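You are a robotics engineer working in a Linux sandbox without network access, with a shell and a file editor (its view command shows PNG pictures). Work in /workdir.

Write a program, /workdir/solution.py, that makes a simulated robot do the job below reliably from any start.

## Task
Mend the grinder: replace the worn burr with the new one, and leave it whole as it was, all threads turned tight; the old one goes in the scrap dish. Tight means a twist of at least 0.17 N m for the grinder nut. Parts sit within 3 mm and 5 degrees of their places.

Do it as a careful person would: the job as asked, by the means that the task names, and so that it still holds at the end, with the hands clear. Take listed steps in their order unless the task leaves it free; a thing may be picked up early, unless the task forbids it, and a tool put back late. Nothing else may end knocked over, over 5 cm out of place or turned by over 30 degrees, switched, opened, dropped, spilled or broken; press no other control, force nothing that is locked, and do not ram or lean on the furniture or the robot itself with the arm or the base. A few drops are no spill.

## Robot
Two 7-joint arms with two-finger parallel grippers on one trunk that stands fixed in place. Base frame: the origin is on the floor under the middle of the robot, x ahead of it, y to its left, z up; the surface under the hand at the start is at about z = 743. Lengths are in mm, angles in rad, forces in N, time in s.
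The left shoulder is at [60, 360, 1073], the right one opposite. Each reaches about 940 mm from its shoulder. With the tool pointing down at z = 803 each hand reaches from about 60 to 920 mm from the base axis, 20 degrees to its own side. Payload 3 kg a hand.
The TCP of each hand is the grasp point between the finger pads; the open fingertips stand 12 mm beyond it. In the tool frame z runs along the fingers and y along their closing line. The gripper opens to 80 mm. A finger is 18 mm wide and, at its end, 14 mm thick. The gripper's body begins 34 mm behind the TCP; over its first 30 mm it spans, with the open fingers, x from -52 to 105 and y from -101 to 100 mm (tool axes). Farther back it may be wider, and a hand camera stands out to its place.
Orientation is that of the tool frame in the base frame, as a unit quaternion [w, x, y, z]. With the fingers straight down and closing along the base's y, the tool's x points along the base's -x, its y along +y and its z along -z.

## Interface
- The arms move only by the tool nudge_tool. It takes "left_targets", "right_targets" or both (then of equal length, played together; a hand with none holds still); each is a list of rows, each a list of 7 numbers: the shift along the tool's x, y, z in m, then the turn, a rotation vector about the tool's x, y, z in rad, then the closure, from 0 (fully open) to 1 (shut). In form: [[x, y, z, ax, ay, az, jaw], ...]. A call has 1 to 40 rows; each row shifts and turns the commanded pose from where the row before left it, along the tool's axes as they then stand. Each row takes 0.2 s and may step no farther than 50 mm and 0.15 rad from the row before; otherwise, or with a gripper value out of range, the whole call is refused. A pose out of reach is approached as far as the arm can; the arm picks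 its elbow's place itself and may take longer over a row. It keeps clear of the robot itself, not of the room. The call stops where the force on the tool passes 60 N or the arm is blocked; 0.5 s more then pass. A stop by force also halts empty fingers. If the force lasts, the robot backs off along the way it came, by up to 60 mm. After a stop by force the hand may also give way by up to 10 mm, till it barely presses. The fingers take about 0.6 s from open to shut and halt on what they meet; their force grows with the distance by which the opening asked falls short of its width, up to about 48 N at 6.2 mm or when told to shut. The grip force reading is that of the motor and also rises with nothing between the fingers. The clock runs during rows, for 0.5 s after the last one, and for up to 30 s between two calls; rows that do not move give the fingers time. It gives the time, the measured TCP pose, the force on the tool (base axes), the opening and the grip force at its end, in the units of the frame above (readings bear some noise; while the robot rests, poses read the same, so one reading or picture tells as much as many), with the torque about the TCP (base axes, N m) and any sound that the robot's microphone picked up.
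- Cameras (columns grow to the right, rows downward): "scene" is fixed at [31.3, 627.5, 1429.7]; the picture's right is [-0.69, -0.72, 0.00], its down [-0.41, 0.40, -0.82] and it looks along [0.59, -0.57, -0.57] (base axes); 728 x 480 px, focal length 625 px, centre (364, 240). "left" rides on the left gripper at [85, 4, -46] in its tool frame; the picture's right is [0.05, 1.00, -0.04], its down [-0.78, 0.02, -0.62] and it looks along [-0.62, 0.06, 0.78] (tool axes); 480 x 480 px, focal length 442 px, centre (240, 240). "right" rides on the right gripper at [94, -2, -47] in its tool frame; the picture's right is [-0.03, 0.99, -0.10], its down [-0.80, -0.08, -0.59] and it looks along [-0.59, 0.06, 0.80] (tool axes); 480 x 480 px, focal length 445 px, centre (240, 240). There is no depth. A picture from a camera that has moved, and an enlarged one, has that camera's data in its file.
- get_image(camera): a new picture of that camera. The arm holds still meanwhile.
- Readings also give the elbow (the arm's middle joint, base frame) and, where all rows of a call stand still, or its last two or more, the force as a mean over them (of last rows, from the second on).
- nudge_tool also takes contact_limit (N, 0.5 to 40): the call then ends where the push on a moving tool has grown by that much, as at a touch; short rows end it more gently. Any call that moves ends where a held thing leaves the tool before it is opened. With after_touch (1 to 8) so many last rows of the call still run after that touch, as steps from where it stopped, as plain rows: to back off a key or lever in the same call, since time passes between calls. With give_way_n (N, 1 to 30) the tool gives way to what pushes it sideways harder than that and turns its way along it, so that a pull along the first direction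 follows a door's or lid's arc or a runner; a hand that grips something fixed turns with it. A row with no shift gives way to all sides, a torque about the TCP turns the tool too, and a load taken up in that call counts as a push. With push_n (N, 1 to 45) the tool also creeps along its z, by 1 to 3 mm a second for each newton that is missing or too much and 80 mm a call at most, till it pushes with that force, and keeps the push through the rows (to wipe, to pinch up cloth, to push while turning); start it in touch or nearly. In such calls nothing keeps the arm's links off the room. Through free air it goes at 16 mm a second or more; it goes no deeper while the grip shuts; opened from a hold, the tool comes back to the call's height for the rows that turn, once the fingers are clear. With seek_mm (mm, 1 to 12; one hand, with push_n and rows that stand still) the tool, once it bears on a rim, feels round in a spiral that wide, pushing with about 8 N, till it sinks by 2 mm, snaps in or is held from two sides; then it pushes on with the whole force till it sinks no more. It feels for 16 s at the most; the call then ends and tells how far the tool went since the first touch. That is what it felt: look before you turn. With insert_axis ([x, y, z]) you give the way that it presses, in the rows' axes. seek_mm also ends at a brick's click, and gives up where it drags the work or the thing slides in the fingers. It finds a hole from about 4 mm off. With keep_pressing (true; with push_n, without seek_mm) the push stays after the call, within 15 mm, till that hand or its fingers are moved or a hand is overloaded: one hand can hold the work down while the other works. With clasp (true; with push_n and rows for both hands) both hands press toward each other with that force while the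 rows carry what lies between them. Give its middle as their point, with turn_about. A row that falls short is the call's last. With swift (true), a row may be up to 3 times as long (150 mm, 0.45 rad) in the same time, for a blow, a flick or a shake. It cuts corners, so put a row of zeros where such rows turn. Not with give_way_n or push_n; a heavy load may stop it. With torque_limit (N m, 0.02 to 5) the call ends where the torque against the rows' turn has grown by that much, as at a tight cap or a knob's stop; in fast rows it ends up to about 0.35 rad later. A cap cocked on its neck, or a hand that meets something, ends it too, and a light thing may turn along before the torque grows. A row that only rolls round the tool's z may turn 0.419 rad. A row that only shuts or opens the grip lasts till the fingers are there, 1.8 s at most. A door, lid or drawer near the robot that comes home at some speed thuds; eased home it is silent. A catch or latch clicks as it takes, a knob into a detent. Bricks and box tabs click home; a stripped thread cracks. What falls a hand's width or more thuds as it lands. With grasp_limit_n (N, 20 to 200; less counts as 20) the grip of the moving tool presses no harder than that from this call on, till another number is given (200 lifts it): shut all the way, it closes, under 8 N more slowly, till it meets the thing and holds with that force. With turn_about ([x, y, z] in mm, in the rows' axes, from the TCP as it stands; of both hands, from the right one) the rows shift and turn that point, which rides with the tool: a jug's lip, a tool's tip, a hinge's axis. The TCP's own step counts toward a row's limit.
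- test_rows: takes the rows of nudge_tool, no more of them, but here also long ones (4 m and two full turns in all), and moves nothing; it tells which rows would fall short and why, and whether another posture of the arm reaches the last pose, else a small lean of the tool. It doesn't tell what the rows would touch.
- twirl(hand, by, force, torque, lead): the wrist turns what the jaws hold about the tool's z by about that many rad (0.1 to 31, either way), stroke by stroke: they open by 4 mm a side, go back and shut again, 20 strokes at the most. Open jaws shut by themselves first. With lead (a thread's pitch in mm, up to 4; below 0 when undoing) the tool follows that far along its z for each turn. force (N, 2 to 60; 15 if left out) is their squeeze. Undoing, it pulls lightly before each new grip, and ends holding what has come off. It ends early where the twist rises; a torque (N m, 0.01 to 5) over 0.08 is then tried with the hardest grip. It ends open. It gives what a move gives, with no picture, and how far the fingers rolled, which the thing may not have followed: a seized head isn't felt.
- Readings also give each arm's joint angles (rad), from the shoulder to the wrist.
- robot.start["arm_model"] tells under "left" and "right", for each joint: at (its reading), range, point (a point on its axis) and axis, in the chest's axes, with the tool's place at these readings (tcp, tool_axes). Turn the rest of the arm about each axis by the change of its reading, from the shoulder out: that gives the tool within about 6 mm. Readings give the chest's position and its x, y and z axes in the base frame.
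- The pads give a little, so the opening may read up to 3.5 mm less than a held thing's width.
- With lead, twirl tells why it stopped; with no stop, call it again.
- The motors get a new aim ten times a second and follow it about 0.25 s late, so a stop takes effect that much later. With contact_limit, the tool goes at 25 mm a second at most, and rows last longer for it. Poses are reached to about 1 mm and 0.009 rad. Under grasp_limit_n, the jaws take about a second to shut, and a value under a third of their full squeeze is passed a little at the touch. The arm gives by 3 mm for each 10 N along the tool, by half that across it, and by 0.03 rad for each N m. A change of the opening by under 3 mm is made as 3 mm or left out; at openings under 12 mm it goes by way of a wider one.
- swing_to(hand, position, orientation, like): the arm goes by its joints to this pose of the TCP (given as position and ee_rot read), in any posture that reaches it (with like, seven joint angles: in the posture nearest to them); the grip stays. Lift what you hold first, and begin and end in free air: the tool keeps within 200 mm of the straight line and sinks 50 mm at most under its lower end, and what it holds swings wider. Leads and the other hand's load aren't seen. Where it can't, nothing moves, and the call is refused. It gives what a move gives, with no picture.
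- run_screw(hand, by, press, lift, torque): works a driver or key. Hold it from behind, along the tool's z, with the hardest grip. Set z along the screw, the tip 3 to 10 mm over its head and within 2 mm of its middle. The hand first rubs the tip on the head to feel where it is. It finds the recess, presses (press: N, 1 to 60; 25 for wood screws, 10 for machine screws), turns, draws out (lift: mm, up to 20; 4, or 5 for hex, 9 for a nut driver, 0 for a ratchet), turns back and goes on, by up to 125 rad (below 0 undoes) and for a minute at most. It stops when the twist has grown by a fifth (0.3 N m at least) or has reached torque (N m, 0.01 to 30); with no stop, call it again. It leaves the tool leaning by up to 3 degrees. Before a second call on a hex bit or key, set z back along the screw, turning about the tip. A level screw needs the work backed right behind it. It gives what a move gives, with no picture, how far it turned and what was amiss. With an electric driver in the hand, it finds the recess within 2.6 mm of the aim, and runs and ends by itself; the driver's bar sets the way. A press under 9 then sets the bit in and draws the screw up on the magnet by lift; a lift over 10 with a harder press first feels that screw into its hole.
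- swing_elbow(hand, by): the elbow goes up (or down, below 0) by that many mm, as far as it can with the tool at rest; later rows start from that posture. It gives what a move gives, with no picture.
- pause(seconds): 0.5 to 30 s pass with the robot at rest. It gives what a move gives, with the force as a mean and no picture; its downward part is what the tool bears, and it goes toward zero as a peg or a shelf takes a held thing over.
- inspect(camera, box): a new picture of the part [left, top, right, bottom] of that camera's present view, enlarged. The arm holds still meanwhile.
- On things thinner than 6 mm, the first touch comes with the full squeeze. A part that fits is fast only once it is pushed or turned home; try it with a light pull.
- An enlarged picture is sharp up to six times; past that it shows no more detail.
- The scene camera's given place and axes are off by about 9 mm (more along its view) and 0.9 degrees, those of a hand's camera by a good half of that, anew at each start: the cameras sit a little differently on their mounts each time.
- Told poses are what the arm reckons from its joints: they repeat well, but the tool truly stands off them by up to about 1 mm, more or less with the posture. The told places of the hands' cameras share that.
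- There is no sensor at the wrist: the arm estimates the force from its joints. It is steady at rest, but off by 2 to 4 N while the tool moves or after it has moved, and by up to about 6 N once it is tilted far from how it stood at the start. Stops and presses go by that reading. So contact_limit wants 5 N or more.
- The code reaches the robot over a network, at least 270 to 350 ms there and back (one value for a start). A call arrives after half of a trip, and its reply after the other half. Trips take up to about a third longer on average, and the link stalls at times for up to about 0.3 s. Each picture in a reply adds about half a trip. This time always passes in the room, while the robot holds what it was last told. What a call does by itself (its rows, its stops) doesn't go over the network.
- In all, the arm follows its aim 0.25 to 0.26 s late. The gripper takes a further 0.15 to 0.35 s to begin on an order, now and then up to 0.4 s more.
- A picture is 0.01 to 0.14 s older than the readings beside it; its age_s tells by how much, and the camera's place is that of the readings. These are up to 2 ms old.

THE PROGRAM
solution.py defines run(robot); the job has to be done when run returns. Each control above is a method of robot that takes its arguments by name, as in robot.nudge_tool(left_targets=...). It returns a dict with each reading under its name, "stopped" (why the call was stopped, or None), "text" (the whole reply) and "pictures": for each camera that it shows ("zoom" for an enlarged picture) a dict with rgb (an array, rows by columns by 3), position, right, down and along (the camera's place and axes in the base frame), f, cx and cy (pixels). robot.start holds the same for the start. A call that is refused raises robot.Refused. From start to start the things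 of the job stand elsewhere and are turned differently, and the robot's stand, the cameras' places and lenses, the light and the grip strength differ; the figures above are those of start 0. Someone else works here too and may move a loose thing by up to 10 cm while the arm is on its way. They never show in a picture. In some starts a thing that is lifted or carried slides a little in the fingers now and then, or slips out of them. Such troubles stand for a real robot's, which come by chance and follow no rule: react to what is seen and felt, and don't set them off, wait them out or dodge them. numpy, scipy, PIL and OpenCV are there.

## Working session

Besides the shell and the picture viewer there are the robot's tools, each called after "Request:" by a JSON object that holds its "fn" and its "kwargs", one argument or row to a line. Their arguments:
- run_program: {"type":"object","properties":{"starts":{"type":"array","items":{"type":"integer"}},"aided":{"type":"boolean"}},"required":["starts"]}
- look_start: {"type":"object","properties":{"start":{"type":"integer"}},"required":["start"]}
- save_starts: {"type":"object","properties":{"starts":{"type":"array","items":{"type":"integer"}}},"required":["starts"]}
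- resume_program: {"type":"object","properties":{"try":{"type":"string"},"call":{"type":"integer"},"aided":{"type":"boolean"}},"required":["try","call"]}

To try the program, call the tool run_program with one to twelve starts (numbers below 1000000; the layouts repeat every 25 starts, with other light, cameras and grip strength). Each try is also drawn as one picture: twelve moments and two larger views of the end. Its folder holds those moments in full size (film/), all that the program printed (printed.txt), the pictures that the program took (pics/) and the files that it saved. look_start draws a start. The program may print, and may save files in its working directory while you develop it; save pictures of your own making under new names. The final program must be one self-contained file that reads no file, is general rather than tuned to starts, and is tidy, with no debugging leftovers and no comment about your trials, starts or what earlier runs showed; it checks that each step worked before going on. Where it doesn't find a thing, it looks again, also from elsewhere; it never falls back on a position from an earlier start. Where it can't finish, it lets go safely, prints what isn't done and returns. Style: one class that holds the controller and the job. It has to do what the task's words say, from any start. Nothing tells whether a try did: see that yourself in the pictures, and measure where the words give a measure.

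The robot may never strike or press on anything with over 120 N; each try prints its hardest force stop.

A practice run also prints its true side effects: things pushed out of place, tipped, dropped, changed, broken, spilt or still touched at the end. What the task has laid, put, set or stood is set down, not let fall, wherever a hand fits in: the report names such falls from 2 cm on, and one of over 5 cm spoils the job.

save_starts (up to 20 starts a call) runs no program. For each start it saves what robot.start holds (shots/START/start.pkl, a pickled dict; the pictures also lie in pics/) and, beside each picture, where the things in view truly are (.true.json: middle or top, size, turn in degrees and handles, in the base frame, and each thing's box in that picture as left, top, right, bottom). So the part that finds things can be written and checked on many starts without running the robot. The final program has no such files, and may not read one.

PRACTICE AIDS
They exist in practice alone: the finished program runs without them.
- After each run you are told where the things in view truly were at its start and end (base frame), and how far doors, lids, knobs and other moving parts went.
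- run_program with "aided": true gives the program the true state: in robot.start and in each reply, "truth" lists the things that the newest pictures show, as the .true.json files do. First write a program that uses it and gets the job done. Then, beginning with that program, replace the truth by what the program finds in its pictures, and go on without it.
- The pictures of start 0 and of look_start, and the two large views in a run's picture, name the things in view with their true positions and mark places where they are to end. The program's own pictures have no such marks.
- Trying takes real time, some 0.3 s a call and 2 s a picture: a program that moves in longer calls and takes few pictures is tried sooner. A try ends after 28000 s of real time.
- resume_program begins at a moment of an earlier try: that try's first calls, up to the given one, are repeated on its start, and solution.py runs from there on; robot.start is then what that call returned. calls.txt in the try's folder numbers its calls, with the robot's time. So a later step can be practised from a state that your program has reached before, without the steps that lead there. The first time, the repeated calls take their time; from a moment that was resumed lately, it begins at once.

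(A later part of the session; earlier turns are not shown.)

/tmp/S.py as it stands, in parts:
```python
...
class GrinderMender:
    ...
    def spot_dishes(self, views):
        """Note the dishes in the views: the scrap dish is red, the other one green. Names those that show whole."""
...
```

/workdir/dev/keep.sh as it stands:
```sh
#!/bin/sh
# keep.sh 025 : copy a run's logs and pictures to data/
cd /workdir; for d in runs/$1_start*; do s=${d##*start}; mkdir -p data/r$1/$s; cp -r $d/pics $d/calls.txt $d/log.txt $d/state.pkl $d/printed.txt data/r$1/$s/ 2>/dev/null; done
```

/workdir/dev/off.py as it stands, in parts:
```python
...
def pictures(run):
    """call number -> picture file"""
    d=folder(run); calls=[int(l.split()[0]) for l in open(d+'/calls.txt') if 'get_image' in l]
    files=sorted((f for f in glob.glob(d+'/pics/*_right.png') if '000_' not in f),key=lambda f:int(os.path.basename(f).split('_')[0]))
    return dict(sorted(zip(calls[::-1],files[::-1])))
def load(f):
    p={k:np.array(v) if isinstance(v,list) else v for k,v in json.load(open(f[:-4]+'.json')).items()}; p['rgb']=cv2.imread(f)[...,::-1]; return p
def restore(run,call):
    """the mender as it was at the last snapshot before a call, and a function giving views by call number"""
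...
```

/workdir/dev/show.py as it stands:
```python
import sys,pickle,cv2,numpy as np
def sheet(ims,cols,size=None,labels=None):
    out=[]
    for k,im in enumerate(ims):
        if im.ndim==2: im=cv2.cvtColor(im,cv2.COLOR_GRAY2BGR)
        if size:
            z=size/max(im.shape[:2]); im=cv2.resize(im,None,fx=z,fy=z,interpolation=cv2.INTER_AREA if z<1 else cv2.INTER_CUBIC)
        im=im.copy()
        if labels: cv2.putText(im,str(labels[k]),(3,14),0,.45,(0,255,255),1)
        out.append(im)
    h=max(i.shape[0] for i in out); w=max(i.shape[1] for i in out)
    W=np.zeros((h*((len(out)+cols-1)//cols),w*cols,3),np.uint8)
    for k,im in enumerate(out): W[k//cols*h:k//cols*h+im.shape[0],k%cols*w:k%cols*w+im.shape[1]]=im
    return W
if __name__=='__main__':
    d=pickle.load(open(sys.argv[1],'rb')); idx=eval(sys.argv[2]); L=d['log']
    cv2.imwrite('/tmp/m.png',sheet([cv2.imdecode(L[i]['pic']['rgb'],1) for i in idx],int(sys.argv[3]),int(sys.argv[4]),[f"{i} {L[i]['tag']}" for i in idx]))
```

```bash
cd /workdir && dev/keep.sh 033; cat dev/lg.py; grep -n "STOP stopped in row 14\|76 N" runs/033_start6/log.txt | cut -c1-100; for s in 0 2 3 8 14 15; do echo -n "$s: "; grep "twist" runs/033_start$s/log.txt | tail -9 | awk '{printf "%s%s ", substr($4,1,1), $7-$8}'; echo; done
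```

```text
import sys,re
# lg.py run [from to] [-v]: log digest
a=[x for x in sys.argv[1:] if x[0]!='-']; lo,hi=(int(a[1]),int(a[2])) if len(a)>1 else (0,1e9)
for l in open(f'/workdir/runs/{a[0]}/log.txt'):
    m=re.match(r'#(\d+)',l)
    if m and not lo<=int(m[1])<=hi: continue
    if ' . ' in l and '-v' not in sys.argv and 'STOP' not in l and 'heard' not in l: continue
    if 'spot_dishes' in l: continue
    l=re.sub(r'(?<=\d)\.0\b','',re.sub(r'\[ +','[',re.sub(r' +',' ',l.rstrip())))
    if '-j' not in sys.argv: l=re.sub(r' J \[.*?\]','',l)
    print(l.replace('stopped in ','').replace('the force on the tool changed by as much as was asked','force').replace('grinder ','').replace(' (right hand)','')[:210])
218:#187 429s       . go>dropping r 14 [ 604.6 -450.5   99.4] [60 14] e [0.0 0.0 0.0] F [-0.1  1.6 -
219:#187 429s   !! pick barrel LookupError('the right arm was stopped: stopped in row 14 (right hand
220:#187 429s   !! put_on barrel LookupError('the right arm was stopped: stopped in row 14 (right ha
222:#188 430s       . grip>dropping r 1 [ 604.6 -450.1   99.9] [60 14] e [0.0 0.4 0.5] F [ 0.8  0.9 
223:#189 436s       . creep>dropping r 26 [ 582.0 -486.7  160.4] [60 14] e [-0.7  1.6  0.4] F [ 0.9 
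226:#191 442s       . go>dropping r 23 [731.1 -36.1 298.3] [206  85] e [-2.4  3.5 -5.8] F [-1.3  0.1
229:#194 447s       . go>dropping r 11 [ 622.8 -417.3  242.6] [206  85] e [ 0.7  1.0 -0.5] F [-1.2  
232:#197 452s       . go>dropping r 11 [734.2 -40.7 303.5] [206  85] e [ 0.3 -0.1 -0.6] F [-0.9  1.2
235:#200 456s       . go>dropping r 11 [ 630.3 -412.6  405.8] [176  70] e [-0.6  0.5 -0.3] F [ 0.5  
237:#203 461s       . go>dropping r 9 [ 565.1 -397.4  231.8] [114  85] e [-0.0 -0.8 -0.2] F [-0.4  1
238:#206 466s       . go>dropping r 17 [ 574.7 -431.3  231.0] [234  85] e [ 0.2 -0.5 -1.1] F [-0.8  
243:#209 477s       . go>dropping r 30 [ 537.1 -468.9   66.7] [55 10] e [0.7 0.9 0.5] F [ 0.0  1.5 -
245:#211 478s       . go>dropping r 2 [ 550.2 -450.5   62.0] [55 10] e [ 0.6  0.4 -0.2] F [-0.6  0.4
247:#213 483s       . creep>dropping r 14 [ 580.0 -408.9   53.5] [55 10] e [0.5 0.3 0.3] F [-1.5 -0.
248:#214 484s       . grip>dropping r 1 [ 580.0 -409.0   53.7] [55 10] e [0.5 0.2 0.5] F [-1.5 -0.7 
251:#216 491s       . go>dropping r 21 [764.5 -16.9 260.3] [76 10] e [ 0.0 -1.1  1.2] F [ 0.8  1.4 -
253:#217 496s       . creep>dropping r 21 [763.6 -15.4 181.3] [76 10] e [-0.8  0.6 -0.7] F [ 0.6  1.
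255:#218 501s       . creep>dropping r 19 [763.7 -14.9 112.8] [76 10] e [-0.8  0.9 -0.5] F [ 1.5  1.
257:#219 504s       . creep>dropping r 12 [764.3 -16.0  73.4] [76 10] e [-0.2 -0.2  2.7] F [-0.3  1.
258:#220 506s       . grip>dropping r 1 [764.3 -15.8  73.4] [76 10] e [-0.2 -0.0  2.7] F [ 1.1  2.0 
259:#221 508s       . go>dropping r 6 [745.7 -87.4  83.7] [76 10] e [-0.9  0.1 -0.0] F [-0.4  2.3 -1
269:#225 513s       . go>dropping r 12 [ 569.9 -210.0  193.2] [115  85] e [ 0.6 -0.0 -0.4] F [ 2.4  
273:#228 517s       . go>dropping r 12 [ 581.1 -218.4   98.3] [195  90] e [-0.7  0.4  0.3] F [-0.1  
275:#230 519s       . go>dropping r 3 [ 581.3 -218.5   74.1] [195  90] e [0.0 0.1 0.3] F [-0.8 -0.6 
277:#232 523s       . creep>dropping r 14 [ 581.1 -219.3   22.9] [195  90] e [ 0.0 -0.5 -0.1] F [ 1.
278:#233 525s       . grip>dropping r 1 [ 580.9 -219.3   22.9] [195  90] e [-0.2 -0.5 -0.1] F [ 1.0 
283:#236 530s       . go>dropping r 1 [696.7 -89.1 140.8] [202  90] e [-1.0 -0.1  0.5] F [-0.8  1.6 
286:#237 531s       . grip>dropping r 1 [696.7 -89.1 140.8] [202  90] e [-1.0 -0.1  0.5] F [-0.8  1.
287:#238 534s       . creep>dropping r 13 [696.8 -89.3 185.2] [202  90] e [-0.9 -0.3 -0.1] F [ 0.2  
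290:#240 536s       . go>dropping r 4 [730.5 -37.9 304.3] [202  85] e [-1.4 -0.4  0.2] F [-0.6  0.3 
293:#243 539s       . go>dropping r 5 [ 627.5 -133.2  398.4] [203  80] e [-1.3 -1.1  0.0] F [-0.5  0
295:#246 544s       . go>dropping r 9 [ 661.4 -136.1  158.2] [141  85] e [ 0.6  0.8 -0.1] F [-0.8  0
296:#249 549s       . go>dropping r 17 [ 669.1 -128.1  158.6] [261  85] e [ 0.6 -0.1  0.2] F [-0.6  
301:#252 554s       . go>dropping r 9 [ 661.9 -129.4   97.2] [201  90] e [-0.3  0.2 -0.3] F [-0.5  1
303:#254 556s       . go>dropping r 3 [ 662.5 -129.6   73.0] [201  90] e [ 0.1 -0.5 -0.3] F [ 0.1  0
305:#256 560s       . creep>dropping r 14 [ 663.3 -129.2   22.6] [201  90] e [ 0.5 -0.2  0.1] F [-1.
306:#257 562s       . grip>dropping r 1 [ 663.2 -129.1   22.7] [201  90] e [ 0.4 -0.1  0.2] F [-1.7 
309:#259 566s       . go>dropping r 11 [764.3 -15.6 207.4] [206  90] e [0.0 0.3 0.2] F [-0.2  0.0 -0
312:#261 570s       . creep>dropping r 15 [764.1 -15.9 152.4] [206  90] e [-0.1  0.0  0.2] F [ 1.4  
314:#262 573s       . creep>dropping r 8 [764.7 -15.7 127.2] [206  90] e [0.4 0.2 2.0] F [-1.6  1.8 
315:#263 574s       . grip>dropping r 1 [763.8 -16.3 125.5] [206  90] e [-0.5 -0.4  0.3] F [-1.7  1.
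316:#264 576s       . go>dropping r 6 [763.3 -16.2 200.2] [206  90] e [-1.0 -0.3  0.0] F [ 0.4  1.3 
326:#268 581s       . go>dropping r 7 [ 697.0 -258.7  168.5] [206  85] e [1.0 0.4 0.0] F [-0.9 -0.7 
330:#271 587s       . go>dropping r 19 [ 746.3 -146.5  251.2] [86 40] e [-0.1 -0.2  0.5] F [ 1.1  2.
332:#274 593s       . go>dropping l 20 [739.1  70.3  77.3] [-74   3] e [-0.1  0.9 -0.3] F [ 0.8 -0.1
334:#276 596s       . go>dropping l 4 [749.1  30.9  75.0] [-74   3] e [-0.6  0.5 -0.5] F [ 0.6 -1.5 
335:#277 599s       . creep>dropping l 14 [763.1 -17.2  72.3] [-74   3] e [-0.3  0.5 -0.6] F [ 1.6  
336:#278 601s       . grip>dropping l 1 [763.3 -17.1  72.6] [-74   3] e [-0.1  0.6 -0.3] F [ 1.9  1.
337:#279 604s       . steady>dropping l 10 [764.0 -17.4  71.2] [-74   3] e [ 0.6  0.3 -1.7] F [-9.4 
339:#281 609s       . go>dropping r 17 [ 699.7 -250.7   88.9] [190  90] e [-0.2 -0.3 -0.6] F [-0.2 -
341:#283 612s       . go>dropping r 4 [ 700.2 -249.4   48.4] [190  90] e [0.1 0.2 0.1] F [-0.4  1.7 
343:#285 615s       . creep>dropping r 9 [ 699.3 -249.9   14.9] [190  90] e [-0.5 -0.4  0.4] F [0.9 
344:#286 616s       . grip>dropping r 1 [ 699.7 -249.7   15.1] [190  90] e [-0.1 -0.2  0.6] F [0.4 0
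347:#288 621s       . go>dropping r 21 [764.3 -17.2 196.1] [326  90] e [ 0.8 -0.7 -0.9] F [-0.4  0.0
350:#290 624s       . creep>dropping r 5 [765.6 -16.6 180.7] [326  90] e [ 0.3  0.3 -0.4] F [0.2 0.5
352:#291 626s       . creep>dropping r 5 [765.7 -16.5 165.9] [326  90] e [0.4 0.4 0.8] F [-1.7  3.4 
353:#292 628s       . work_nut>dropping r 5 [765.2 -16.5 165.7] [246  90] e [-0.1  0.4  4.3] F [-10.
354:#293 629s       . work_nut>dropping r 2 [765.3 -16.7 165.8] [246  90] e [ 0.0  0.2 -3.4] F [-6.4
355:#294 632s       . work_nut>dropping r 6 [766.2 -16.8 165.4] [326  90] e [ 0.9  0.1 -0.6] F [ 1.9
356:#295 634s       . turn_down>dropping r 5 [765.0 -17.2 165.1] [246  90] e [-0.3 -0.3 -0.9] F [-4.
358:#296 638s       . work_nut>dropping r 6 [766.3 -17.3 166.4] [326  90] e [ 1.0 -0.4  0.8] F [ 3.4
359:#297 640s       . turn_down>dropping r 5 [764.9 -17.6 166.0] [246  90] e [-0.4 -0.7  0.4] F [-3.
361:#298 643s       . work_nut>dropping r 6 [765.9 -16.8 165.7] [326  90] e [0.6 0.1 0.1] F [ 1.9  2
362:#299 645s       . turn_down>dropping r 5 [765.2 -17.3 165.7] [246  90] e [-0.1 -0.4  0.1] F [-3.
364:#300 648s       . work_nut>dropping r 6 [766.2 -17.0 165.9] [326  90] e [ 0.9 -0.1  0.7] F [ 0.4
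365:#301 651s       . turn_down>dropping r 5 [765.5 -17.1 165.7] [246  90] e [ 0.2 -0.2  0.5] F [-3.
367:#302 655s       . work_nut>dropping r 6 [766.0 -16.7 165.9] [326  90] e [0.7 0.2 0.7] F [-1.4  2
368:#303 657s       . turn_down>dropping r 5 [765.6 -16.9 165.7] [246  90] e [0.3 0.0 0.5] F [ 0.2  
370:#304 660s       . work_nut>dropping r 6 [766.2 -16.8 164.8] [326  90] e [0.9 0.1 0.0] F [ 2.4  3
371:#305 661s       . turn_down>dropping r 5 [765.3 -17.1 164.7] [246  90] e [ 0.0 -0.2 -0.1] F [-3.
373:#306 665s       . work_nut>dropping r 6 [765.7 -16.6 164.2] [326  90] e [ 0.4  0.3 -0.2] F [-0.4
374:#307 667s       . turn_down>dropping r 5 [765.7 -16.8 163.9] [246  90] e [ 0.4  0.1 -0.5] F [-0.
376:#308 670s       . work_nut>dropping r 6 [766.0 -16.9 164.9] [326  90] e [0.7 0.0 0.5] F [ 0.7  3
377:#309 672s       . turn_down>dropping r 5 [765.5 -17.0 164.7] [246  90] e [ 0.2 -0.1  0.3] F [-3.
379:#310 675s       . work_nut>dropping r 6 [766.5 -17.2 165.3] [326  90] e [ 1.2 -0.3  1.3] F [ 0.7
380:#311 677s       . turn_down>dropping r 5 [765.2 -17.5 165.2] [246  90] e [-0.1 -0.6  1.2] F [-3.
382:#312 681s       . work_nut>dropping r 6 [766.5 -17.1 165.9] [326  90] e [ 1.2 -0.2  1.9] F [ 1.9
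383:#313 683s       . turn_down>dropping r 5 [765.4 -17.4 165.5] [246  90] e [ 0.1 -0.5  1.5] F [-4.
385:#314 686s       . work_nut>dropping r 6 [767.0 -17.5 164.7] [326  90] e [ 1.7 -0.6  1.1] F [ 2.5
386:#315 688s       . turn_down>dropping r 5 [765.2 -17.7 164.8] [246  90] e [-0.1 -0.8  1.2] F [-3.
388:#316 691s       . work_nut>dropping r 6 [766.4 -17.2 163.9] [326  90] e [ 1.1 -0.3  0.7] F [ 2.2
389:#317 693s       . turn_down>dropping r 5 [765.7 -17.2 163.6] [246  90] e [ 0.4 -0.3  0.4] F [-3.
391:#318 696s       . work_nut>dropping r 6 [766.3 -17.1 164.5] [326  90] e [ 1.0 -0.2  1.3] F [ 1.8
392:#319 698s       . turn_down>dropping r 5 [765.7 -17.3 164.4] [246  90] e [ 0.4 -0.4  1.2] F [-4.
394:#320 702s       . work_nut>dropping r 6 [766.7 -17.4 164.2] [326  90] e [ 1.4 -0.5  1.4] F [ 1.1
395:#321 704s       . turn_down>dropping r 5 [765.7 -17.6 163.9] [246  90] e [ 0.4 -0.7  1.1] F [-3.
397:#322 708s       . work_nut>dropping r 6 [766.6 -17.0 163.7] [326  90] e [ 1.3 -0.1  0.9] F [-0.5
398:#323 710s       . turn_down>dropping r 5 [765.7 -17.4 163.5] [246  90] e [ 0.4 -0.5  0.7] F [-3.
400:#324 713s       . work_nut>dropping r 6 [766.1 -16.9 163.1] [326  90] e [0.8 0.0 0.7] F [-1.4  3
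401:#325 714s       . turn_down>dropping r 5 [766.0 -17.0 163.1] [246  90] e [ 0.7 -0.1  0.7] F [-0.
403:#326 718s       . work_nut>dropping r 6 [767.0 -17.5 162.8] [326  90] e [ 1.7 -0.6  0.8] F [ 1.4
404:#327 719s       . turn_down>dropping r 5 [765.5 -17.5 162.8] [246  90] e [ 0.2 -0.6  0.8] F [-2.
406:#328 723s       . work_nut>dropping r 6 [766.6 -17.2 162.6] [326  90] e [ 1.3 -0.3  0.6] F [ 0.3
407:#329 724s       . turn_down>dropping r 5 [765.9 -17.4 162.4] [246  90] e [ 0.6 -0.5  0.4] F [-5.
409:#330 728s       . work_nut>dropping r 6 [766.1 -17.1 162.4] [326  90] e [ 0.8 -0.2  0.8] F [ 0.8
410:#331 730s       . turn_down>dropping r 5 [766.0 -17.1 162.2] [246  90] e [ 0.7 -0.2  0.6] F [ 0.
412:#332 733s       . work_nut>dropping r 6 [766.6 -17.3 162.4] [326  90] e [ 1.3 -0.4  0.8] F [ 0.7
413:#333 735s       . turn_down>dropping r 5 [765.9 -17.3 162.1] [246  90] e [ 0.6 -0.4  0.5] F [-3.
415:#334 739s       . work_nut>dropping r 6 [766.4 -17.1 161.9] [326  90] e [ 1.1 -0.2  0.7] F [-1.0
416:#335 740s       . turn_down>dropping r 5 [765.9 -17.2 161.7] [246  90] e [ 0.6 -0.3  0.5] F [-4.
418:#336 744s       . work_nut>dropping r 6 [766.1 -16.8 161.7] [326  90] e [0.8 0.1 0.9] F [ 1.5 -0
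419:#337 746s       . turn_down>dropping r 5 [766.0 -17.2 161.7] [246  90] e [ 0.7 -0.3  0.9] F [-1.
421:#338 749s       . work_nut>dropping r 6 [766.4 -17.4 161.4] [326  90] e [ 1.1 -0.5  0.6] F [ 2.5
422:#339 751s       . turn_down>dropping r 5 [765.8 -17.5 161.2] [246  90] e [ 0.5 -0.6  0.4] F [-3.
424:#340 755s       . work_nut>dropping r 6 [766.2 -17.2 161.8] [326  90] e [ 0.9 -0.3  1.4] F [-0.6
425:#341 757s       . turn_down>dropping r 5 [766.0 -17.2 161.6] [246  90] e [ 0.7 -0.3  1.2] F [-3.
427:#342 760s       . work_nut>dropping r 6 [766.5 -17.4 161.5] [326  90] e [ 1.2 -0.5  1.1] F [ 1.7
428:#343 762s       . turn_down>dropping r 5 [765.8 -17.5 161.3] [246  90] e [ 0.5 -0.6  0.9] F [-5.
430:#344 765s       . work_nut>dropping r 6 [766.6 -17.6 160.7] [326  90] e [ 1.3 -0.7  0.3] F [ 1.9
431:#345 767s       . turn_down>dropping r 5 [765.8 -17.7 160.6] [246  90] e [ 0.5 -0.8  0.2] F [-3.
433:#346 772s       . work_nut>dropping r 6 [766.6 -17.5 161.8] [326  90] e [ 1.3 -0.6  1.4] F [1.5 
434:#347 774s       . turn_down>dropping r 5 [765.9 -17.5 161.9] [248  90] e [0.0 0.0 0.0] F [-0.9 -
436:#348 777s       . work_nut>dropping r 6 [766.2 -17.1 160.1] [326  90] e [ 0.3  0.4 -0.2] F [-1.5
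437:#349 778s       . turn_down>dropping r 5 [766.2 -17.1 160.1] [324  90] e [0.0 0.0 0.0] F [ 2.4  
439:#350 781s       . work_nut>dropping r 6 [766.3 -17.1 160.6] [326  90] e [0.1 0.0 0.1] F [0.1 0.7
440:#351 782s       . turn_down>dropping r 5 [766.0 -17.0 160.5] [313  90] e [0.0 0.0 0.0] F [ 1.7  
442:#352 786s       . work_nut>dropping r 6 [766.0 -16.9 160.3] [326  90] e [ 0.0  0.1 -0.2] F [-0.4
443:#353 787s       . turn_down>dropping r 5 [765.9 -17.0 160.4] [309  90] e [0.0 0.0 0.0] F [ 2.6  
445:#354 790s       . work_nut>dropping r 6 [765.4 -16.7 160.8] [326  90] e [-0.5  0.3  0.4] F [ 0.0
446:#355 792s       . turn_down>dropping r 5 [766.2 -17.6 160.6] [301  90] e [0.0 0.0 0.0] F [ 2.5  
448:#356 793s       . grip>dropping r 1 [765.3 -16.8 160.5] [301  90] e [-0.9  0.8 -0.1] F [ 0.4 -0.
449:#357 795s       . go>dropping r 6 [765.6 -17.5 236.0] [301  90] e [-0.8  0.4  0.4] F [-0.3  0.5 
452:#358 796s       . grip>dropping l 1 [764.2 -16.7  55.1] [-74   2] e [ -2.3   2.5 -15.4] F [ 3.2 
453:#359 798s       . grip>dropping l 1 [763.4 -17.3  55.6] [-74   3] e [-0.8 -0.6  0.5] F [ 1.2  1.
454:#360 800s       . go>dropping l 7 [738.5  69.2  76.1] [-74   3] e [-0.8 -0.4  0.9] F [ 0.4 -1.6 
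455:#362 805s       . go>dropping l 20 [420.5 421.5 384.0] [-180   90] e [ 0.5  1.5 -1.5] F [ 0.4 -2
462:#365 813s       . go>dropping r 25 [647.0 -87.7 252.1] [130  60] e [0.6 0.1 0.6] F [-0.4  0.8 -1
464:#368 815s       . go>dropping r 4 [605.4 -33.8 175.8] [131  85] e [ 0.6 -1.1  0.1] F [0.8 0.4 1.
469:#370 817s       . grip>dropping r 1 [604.8 -32.8 175.9] [131  85] e [-0.2  0.4  0.1] F [0.7 0.9 
470:#371 821s       . creep>dropping r 13 [607.3 -35.9 220.5] [131  85] e [-0.3  0.2 -0.1] F [ 0.7  
472:#373 824s       . go>dropping r 11 [643.2 -91.8 369.4] [206  90] e [-0.0 -0.2 -0.5] F [-0.2  0.7
0: F309 F229 F148 F68 T30 T29 T26 T21 T0 
2: F68 F-13 F266 T229 F149 T69 T52 T44 T29 
3: F285 F204 F123 F54 T53 T53 T52 T53 T53 
8: F17 F297 F217 F136 T92 T75 T68 T68 T64 
14: F-76 F-156 F123 F44 T29 T39 T36 T34 T15 
15: F175 F95 F14 F-67 T240 T239 T237 T230 T229 
```

```bash
cd /workdir && python dev/lg.py 033_start6 178 209 -v | cut -c1-190; echo; python dev/lg.py 033_start9 140 215 | cut -c1-150
```

```text
#178 416s TRUE burr [765, -18, 774] tilt 4 yaw 77
#178 416s . creep>dropping r 11 [763.8 -17.4 45.3] [76 22] e [0 0 0] F [1.7 5.1 -1.6] Tz 0.1 op 36.4 STOP row 11: force; the
#179 417s TRUE burr [765, -17, 773] tilt 0 yaw 77
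#179 417s . grip>dropping r 1 [763.6 -19 44.9] [76 22] e [-0.2 -1.6 -0.4] F [1.3 2.4 -2.9] Tz 0.11 op 49.4
#180 419s . go>dropping r 6 [747.3 -86 73.7] [76 22] e [0.1 -0.9 0.8] F [0.6 2.5 -1.2] Tz -0.07 op 49.4
#180 419s slide_on ->
#180 419s put_on new burr -> False
#180 419s == put_on new burr
#181 419s spot True 0.71 foot [764 -15.4 821.5] tilt 0 err [-1 0.6 0.5] truetilt 0 | new burr [763.8 -16.3 773.7] tilt 0 err [-1.2 0.7 0.7] truetilt 0
#181 419s find new burr -> new burr [763.8 -16.3 773.7] tilt 0 err [-1.2 0.7 0.7] truetilt 0
#181 419s put_on new burr -> True
#181 419s == put_on barrel
#182 419s spot True 0.73 foot [764 -15.3 821.5] tilt 0 err [-1 0.7 0.5] truetilt 0 | new burr [763.8 -16.5 773.8] tilt 0 err [-1.2 0.5 0.8] truetilt 0
#182 419s find_stack ->
#184 424s . go>dropping r 10 [629.2 -374.7 245.2] [96 85] e [-0.9 1.6 2.1] F [-0.9 0.3 1.4] Tz 0.12 op 49.4
#185 424s spot True 0.73 barrel [640.7 -400.8 790.1] tilt 0 err [-0.3 0.2 0.1] truetilt 0
#185 424s find barrel -> barrel [640.7 -400.8 790.1] tilt 0 err [-0.3 0.2 0.1] truetilt 0
#187 429s TRUE barrel [582, -411, 790] tilt 1 yaw -80
#187 429s . go>dropping r 14 [604.6 -450.5 99.4] [60 14] e [0 0 0] F [-0.1 1.6 -0.8] Tz -0.03 op 69.5 STOP row 14: the force on the tool passed its limit at 76 N (the readin stops so far: 1,
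#187 429s !! pick barrel LookupError('the right arm was stopped: row 14: the force on the tool passed its limit at 76 N (the readings are from after the stop); the commanded pose is now the 
#187 429s !! put_on barrel LookupError('the right arm was stopped: row 14: the force on the tool passed its limit at 76 N (the readings are from after the stop); the commanded pose is now th
#188 430s TRUE barrel [580, -411, 789] tilt 0 yaw -79
#188 430s . grip>dropping r 1 [604.6 -450.1 99.9] [60 14] e [0 0.4 0.5] F [0.8 0.9 -2.5] Tz -0.05 op 80 stops so far: 1, the hardest at 76 N
#189 436s . creep>dropping r 26 [582 -486.7 160.4] [60 14] e [-0.7 1.6 0.4] F [0.9 1.5 -3] Tz -0.06 op 80 stops so far: 1, the hardest at 76 N
#189 436s recover ->
#189 436s == put_on barrel
#191 442s . go>dropping r 23 [731.1 -36.1 298.3] [206 85] e [-2.4 3.5 -5.8] F [-1.3 0.1 -0.2] Tz 0.11 op 80 stops so far: 1, the hardest at 76 N
#192 442s spot True 0.59 foot [764.5 -16.3 821.5] tilt 0 err [-0.5 -0.3 0.5] truetilt 0 | new burr [764.3 -17.5 773.8] tilt 0 err [-0.7 -0.5 0.8] truetilt 0
#192 442s find_stack ->
#194 447s . go>dropping r 11 [622.8 -417.3 242.6] [206 85] e [0.7 1 -0.5] F [-1.2 1.7 -0.2] Tz 0.01 op 80 stops so far: 1, the hardest at 76 N
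#195 447s spot False 0.05 barrel [640.7 -400.8 790.1] tilt 0 err [60.7 9.2 0.1] truetilt 0
#197 452s . go>dropping r 11 [734.2 -40.7 303.5] [206 85] e [0.3 -0.1 -0.6] F [-0.9 1.2 -0.7] Tz 0.07 op 80 stops so far: 1, the hardest at 76 N
#198 452s spot True 0.63 foot [764.4 -16.3 821.5] tilt 0 err [-0.6 -0.3 0.5] truetilt 0 | new burr [764.1 -17.4 773.8] tilt 0 err [-0.9 -0.4 0.8] truetilt 0
#198 452s find_stack ->
#200 456s . go>dropping r 11 [630.3 -412.6 405.8] [176 70] e [-0.6 0.5 -0.3] F [0.5 1.4 -1.3] Tz 0.01 op 80 stops so far: 1, the hardest at 76 N
#203 461s . go>dropping r 9 [565.1 -397.4 231.8] [114 85] e [-0 -0.8 -0.2] F [-0.4 1.1 -0.7] Tz 0.17 op 80 stops so far: 1, the hardest at 76 N
#206 466s . go>dropping r 17 [574.7 -431.3 231] [234 85] e [0.2 -0.5 -1.1] F [-0.8 1.9 0] Tz 0.06 op 80 stops so far: 1, the hardest at 76 N
#207 466s confirm barrel -> barrel [579.2 -409.7 790.7] tilt 0 err [-0.8 0.3 0.7] truetilt 0
#207 466s hunt barrel ->
#207 466s find barrel -> barrel [579.2 -409.7 790.7] tilt 0 err [-0.8 0.3 0.7] truetilt 0
#209 477s . go>dropping r 30 [537.1 -468.9 66.7] [55 10] e [0.7 0.9 0.5] F [0 1.5 -2.7] Tz -0.05 op 69 stops so far: 1, the hardest at 76 N

#142 345s pick worn burr -> True
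#143 348s TRUE worn burr [659, -90, 930] tilt 0 yaw -33
#144 348s DROP worn burr
#145 352s TRUE worn burr [774, 0, 749] tilt 0 yaw -23
#146 354s !! set_down LookupError('the worn burr slipped out of the fingers')
#146 354s !! scrap worn burr LookupError('the worn burr slipped out of the fingers')
#148 360s recover ->
#148 360s == scrap worn burr
#154 366s spot True 0.66 foot [658.6 -90.3 812.7] tilt 0 err [-0.4 -0.3 -1.3] truetilt 0
#154 366s find_stack ->
#163 381s confirm worn burr -> worn burr [773.3 0 748.4] tilt 0 err [-0.7 0 -0.6] truetilt 0
#163 381s hunt worn burr ->
#163 381s find worn burr -> worn burr [773.3 0 748.4] tilt 0 err [-0.7 0 -0.6] truetilt 0
#166 389s spot True 1.01 worn burr [773.4 -0.2 748.4] tilt 0 err [-0.6 -0.2 -0.6] truetilt 0
#168 391s spot True 0.93 worn burr [773.2 0 748.4] tilt 0 err [-0.8 0 -0.6] truetilt 0
#170 396s pick worn burr -> True
#172 398s TRUE worn burr [773, 23, 776] tilt 0 yaw -26
#173 401s TRUE worn burr [774, 23, 749] tilt 0 yaw -27
#173 401s . creep>dropping r 8 [773.4 22.6 29.8] [158 120] e [0 0 0] F [-0.2 0 0.8] Tz 0.13 op 37.2 STOP row 8: force; the
#175 405s set_down ->
#175 405s scrap worn burr -> False
#175 405s == scrap worn burr
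#181 415s spot True 0.94 worn burr [772.8 22.7 747.3] tilt 0 err [-0.2 0.7 -1.7] truetilt 0
#181 415s find worn burr -> worn burr [772.8 22.7 747.3] tilt 0 err [-0.2 0.7 -1.7] truetilt 0
#181 415s scrap worn burr -> True
#181 415s == put_on new burr
#184 419s spot True 0.67 foot [658.4 -89.6 812.7] tilt 0 err [-0.6 0.4 -1.3] truetilt 0
#184 419s find_stack ->
#187 423s spot True 1.03 new burr [564.3 48.5 748.9] tilt 0 err [-0.7 -0.5 -0.1] truetilt 0
#187 423s find new burr -> new burr [564.3 48.5 748.9] tilt 0 err [-0.7 -0.5 -0.1] truetilt 0
#190 431s spot True 1.03 new burr [564.2 47.9 748.9] tilt 0 err [-0.8 -1.1 -0.1] truetilt 0
#192 433s spot True 1.08 new burr [564.5 48.1 748.9] tilt 0 err [-0.5 -0.9 -0.1] truetilt 0
#194 438s pick new burr -> True
#196 442s TRUE burr [659, -90, 928] tilt 0 yaw -9
#197 446s TRUE burr [660, -89, 875] tilt 0 yaw -9
#198 451s TRUE burr [659, -92, 803] tilt 16 yaw -9
#199 454s TRUE burr [659, -91, 768] tilt 12 yaw -9
#200 456s TRUE burr [658, -90, 765] tilt 0 yaw -7
#201 458s slide_on ->
#201 458s put_on new burr -> False
#201 458s == put_on new burr
#202 458s spot True 0.86 foot [658.2 -90 812.7] tilt 0 err [-0.8 -0 -1.3] truetilt 0 | new burr [657.4 -90.2 764.7] tilt 0 err [-0.6 -0.2 -0.3] trueti
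#202 458s find new burr -> new burr [657.4 -90.2 764.7] tilt 0 err [-0.6 -0.2 -0.3] truetilt 0
#202 458s put_on new burr -> True
#202 458s == put_on barrel
#203 458s spot True 0.87 foot [658.2 -89.8 812.7] tilt 0 err [-0.8 0.2 -1.3] truetilt 0 | new burr [657.3 -90.2 764.7] tilt 0 err [-0.7 -0.2 -0.3] tru
#203 458s find_stack ->
#206 463s spot True 0.83 barrel [820.1 -251.2 780.7] tilt 0 err [0.1 -0.2 -1.3] truetilt 0
#206 463s find barrel -> barrel [820.1 -251.2 780.7] tilt 0 err [0.1 -0.2 -1.3] truetilt 0
#209 469s spot True 0.94 barrel [819.4 -250.6 780.7] tilt 0 err [-0.6 0.4 -1.3] truetilt 0
#211 471s spot True 0.91 barrel [819.1 -250.9 780.7] tilt 0 err [-0.9 0.1 -1.3] truetilt 0
#213 477s pick barrel -> True
#215 481s TRUE barrel [659, -90, 992] tilt 1 yaw -13
```

```bash
cd /workdir && grep -n "worn burr" runs/033_start1/log.txt | grep TRUE | cut -c1-120; n=$(grep "== scrap" runs/033_start1/log.txt | sed -n 2p | sed 's/#\([0-9]*\).*/\1/'); python dev/lg.py 033_start1 $((n-8)) $((n+8)) -v | cut -c1-170; echo; grep -A100 "== scrap" runs/033_start14/log.txt | tail -60 | grep -v TRUE | cut -c1-90 | head -40
```

```text
180:#166 360s     TRUE worn burr [501.0, -82.0, 931.0] tilt 0 yaw -54.0
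182:#168 365s     TRUE worn burr [688.0, 22.0, 794.0] tilt 88 yaw 109.0
184:#169 368s     TRUE worn burr [689.0, 22.0, 767.0] tilt 88 yaw 109.0
186:#170 369s     TRUE worn burr [689.0, 18.0, 766.0] tilt 90 yaw 111.0
188:#171 371s     TRUE worn burr [690.0, 16.0, 766.0] tilt 90 yaw 111.0
#163 351s . go>dropping r 3 [504 -121 50.5] [92 22] e [0.2 0.1 -0.2] F [0.9 1.8 1] Tz 0.31 op 49
#164 354s . creep>dropping r 11 [501.8 -82.3 34.6] [92 22] e [-0.5 0.4 -0.6] F [-0.2 2.4 2.6] Tz 0.11 op 49
#165 356s . grip>dropping r 1 [501.9 -82.6 34.8] [92 22] e [-0.4 0.1 -0.4] F [-0.2 2.2 2.8] Tz 0.11 op 35.8
#165 356s pick worn burr -> True
#166 360s TRUE worn burr [501, -82, 931] tilt 0 yaw -54
#166 360s . go>dropping r 14 [501.6 -83.1 193.7] [92 22] e [-0.7 -0.4 -0.4] F [1.8 2.3 0.2] Tz 0.15 op 35.8
#168 365s TRUE worn burr [688, 22, 794] tilt 88 yaw 109
#168 365s . go>dropping r 21 [684 19.5 51.2] [201 110] e [0.1 0.1 0.4] F [0.8 1.2 -1.4] Tz -0.2 op 35.8
#169 368s TRUE worn burr [689, 22, 767] tilt 88 yaw 109
#169 368s . creep>dropping r 8 [684.6 19.8 24.2] [201 110] e [0 0 0] F [0.5 0.4 1.2] Tz -0.12 op 35.8 STOP row 8: force; the
#170 369s TRUE worn burr [689, 18, 766] tilt 90 yaw 111
#170 369s . grip>dropping r 1 [683.7 19.2 24.1] [201 110] e [-0.9 -0.6 -0.1] F [0.8 0.6 0.8] Tz -0.11 op 49
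#171 371s TRUE worn burr [690, 16, 766] tilt 90 yaw 111
#171 371s . go>dropping r 6 [660.2 10.1 94.7] [201 110] e [-0.2 -0.4 0.1] F [-0.9 1.1 -0.7] Tz -0.38 op 49
#171 371s set_down ->
#171 371s scrap worn burr -> False
#171 371s == scrap worn burr
#173 375s . go>dropping r 13 [708.9 -23 259.7] [131 60] e [0.6 0.4 -0.2] F [-0.8 1.2 0.8] Tz 0.24 op 49
#176 378s . go>dropping r 5 [682.1 12.9 141.5] [151 85] e [0.3 0.2 0.1] F [-0.3 0.7 -0.9] Tz 0.01 op 49
#179 383s . go>dropping r 17 [701.1 19.7 141] [271 85] e [-0.2 0.2 -0.5] F [0.6 0.7 -0.4] Tz -0.24 op 49

#375 870s       . go>dropping r 40 [611.3  54.7 248.6] [98 60] e [-0.1 -0.5  1.1] F [-0.4 
#376 872s       . go>dropping r 3 [701.7 122.1 247.6] [98 60] e [ 0.1 -1.0  0.1] F [-2.1 -
#377 872s    spot_dishes -> []
#378 872s     not in reach right [636.2  89.3 968.3] [217.7  80.0]
#380 881s       . go>dropping r 32 [635.3  89.2 236.1] [218  80] e [-0.9 -0.1  0.5] F [-1.
#381 881s    spot_dishes -> []
#383 884s       . go>dropping r 6 [572.7 -31.7 368.7] [212  80] e [ 0.1 -0.3  0.2] F [-0.5
#384 884s    spot_dishes -> []
#386 890s       . go>dropping r 17 [702.6 124.3 247.2] [98 60] e [ 0.3  0.3 -0.3] F [-1.1 
#387 890s    spot_dishes -> []
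#388 890s     not in reach right [636.0  89.2 968.3] [217.7  80.0]
#390 899s       . go>dropping r 32 [634.9  89.1 235.0] [218  80] e [-1.1 -0.0 -0.6] F [-2.
#391 899s    spot_dishes -> []
#393 903s       . go>dropping r 8 [417.7  37.0 396.0] [227  60] e [ 0.4  0.4 -0.2] F [ 0.3
#394 903s    spot_dishes -> []
#396 909s       . go>dropping r 19 [702.6 124.3 247.4] [98 60] e [ 0.3  0.2 -0.1] F [-2.5 
#397 909s    spot_dishes -> []
#398 909s     not in reach right [636.2  89.3 968.3] [217.7  80.0]
#400 918s       . go>dropping r 32 [636.0  89.7 234.2] [218  80] e [-0.1  0.4 -1.4] F [-0.
#401 918s    spot_dishes -> []
#403 924s       . go>dropping r 14 [ 419.2 -324.0  395.3] [185  60] e [ 0.8 -0.1 -0.9] F [
#404 924s    spot_dishes -> []
#406 930s       . go>dropping r 15 [700.9 123.6 247.6] [98 60] e [-1.2 -0.4  0.1] F [-2.2 
#407 930s    spot_dishes -> []
#408 930s     not in reach right [636.1  89.0 968.3] [217.7  80.0]
#410 939s       . go>dropping r 32 [635.6  88.6 235.0] [218  80] e [-0.5 -0.4 -0.5] F [-0.
#411 939s    spot_dishes -> []
#413 944s       . go>dropping r 12 [ 688.8 -323.5  395.6] [183  60] e [ 0.2  0.1 -0.6] F [
#414 944s    spot_dishes -> []
#416 949s       . go>dropping r 13 [702.6 122.1 247.3] [98 60] e [ 0.5 -1.5 -0.3] F [-1.8 
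#417 949s    spot_dishes -> []
#418 949s     not in reach right [636.1  89.0 968.3] [217.7  80.0]
#420 958s       . go>dropping r 32 [635.6  90.0 235.3] [218  80] e [-0.5  1.0 -0.2] F [-1.
#421 958s    spot_dishes -> []
#423 961s       . go>dropping r 6 [500.9 125.6 387.5] [227  70] e [ 0.1 -0.7 -0.8] F [0.8 
#424 961s    spot_dishes -> ['spares dish']
#426 967s       . go>dropping r 19 [701.7 124.2 247.7] [98 60] e [-0.4  0.6  0.2] F [-2.1 
#427 967s    spot_dishes -> []
#428 967s     not in reach right [635.9  89.2 968.3] [217.7  80.0]
#430 976s       . go>dropping r 32 [635.2  89.8 234.4] [218  80] e [-0.7  0.5 -1.1] F [-0.
```

```bash
cd /workdir && python - <<'E'
import sys; sys.path.insert(0,'dev')
from off import *
P=pictures('033_start14'); ks=list(P)[-22:][:12]
cv2.imwrite('/tmp/m.png',sheet([cv2.imread(P[k]) for k in ks],6,260,ks))
E
```

```text
(no output)
```

View /tmp/m.png

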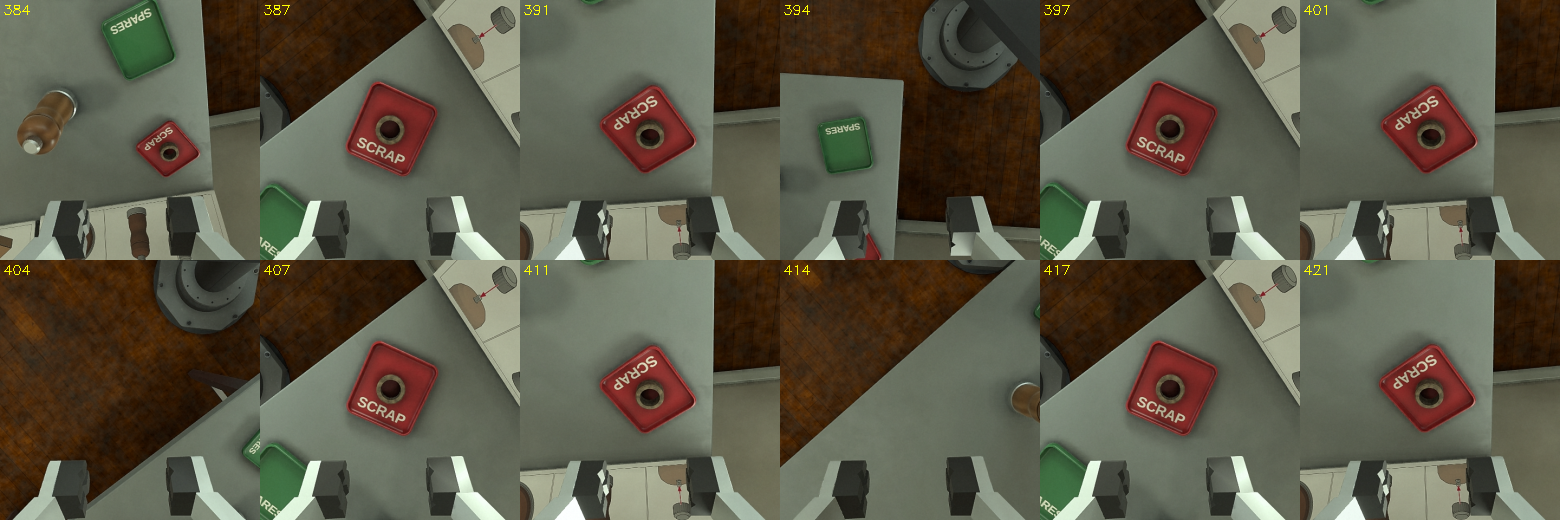

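```bash
cd /workdir && python - <<'E'
import sys; sys.path.insert(0,'dev')
from off import *
m,V=restore('033_start14',380)
for k in (377,381,387,391):
    m.dishes={}; print(k,m.spot_dishes([V(k)]),{n:(d.middle,2*d.half) for n,d in m.dishes.items()})
import json
Z={}
for f in glob.glob('shots/*/pics/*.true.json'):
    for t in json.load(open(f))['things']:
        if 'dish' in t['name']: Z[(t['name'],int(f.split('/')[1]))]=t['size']
for n in ('scrap dish','spares dish'): print(n,[(k[1],*map(int,v)) for k,v in sorted(Z.items()) if k[0]==n])
E
```

```text
377 ['scrap dish'] {'scrap dish': (array([698.8, 133.4, 732.7]), array([106.88,  98.03]))}
381 ['scrap dish'] {'scrap dish': (array([697.78, 132.07, 732.7 ]), array([108.62,  98.91]))}
387 ['scrap dish'] {'scrap dish': (array([698.6 , 133.24, 732.7 ]), array([107.45,  97.86]))}
391 ['scrap dish'] {'scrap dish': (array([697.81, 132.33, 732.7 ]), array([109.07,  98.97]))}
scrap dish [(0, 99, 108, 12), (1, 98, 104, 12), (2, 96, 104, 12), (4, 99, 107, 11), (5, 99, 103, 12), (6, 97, 105, 12), (7, 99, 103, 11), (8, 98, 105, 12), (10, 93, 107, 11), (12, 98, 102, 12), (14, 97, 107, 12), (17, 94, 104, 11), (18, 92, 107, 12), (20, 96, 109, 12), (21, 95, 106, 11), (22, 93, 102, 12), (23, 92, 107, 11), (24, 96, 104, 12), (25, 99, 108, 12), (26, 98, 104, 12), (29, 99, 107, 11), (30, 99, 103, 12), (31, 97, 105, 12), (32, 99, 103, 11), (33, 98, 105, 12), (34, 93, 107, 11)]
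spares dish [(0, 99, 108, 12), (1, 98, 104, 12), (5, 99, 103, 12), (6, 97, 105, 12), (9, 93, 107, 11), (10, 93, 107, 11), (12, 98, 102, 12), (13, 93, 104, 12), (14, 97, 107, 12), (15, 100, 107, 11), (16, 100, 108, 11), (17, 94, 104, 11), (19, 99, 106, 12), (20, 96, 109, 12), (22, 93, 102, 12), (23, 92, 107, 11), (24, 96, 104, 12), (25, 99, 108, 12), (26, 98, 104, 12), (27, 96, 104, 12), (28, 99, 105, 11), (29, 99, 107, 11), (30, 99, 103, 12), (31, 97, 105, 12), (34, 93, 107, 11)]
```

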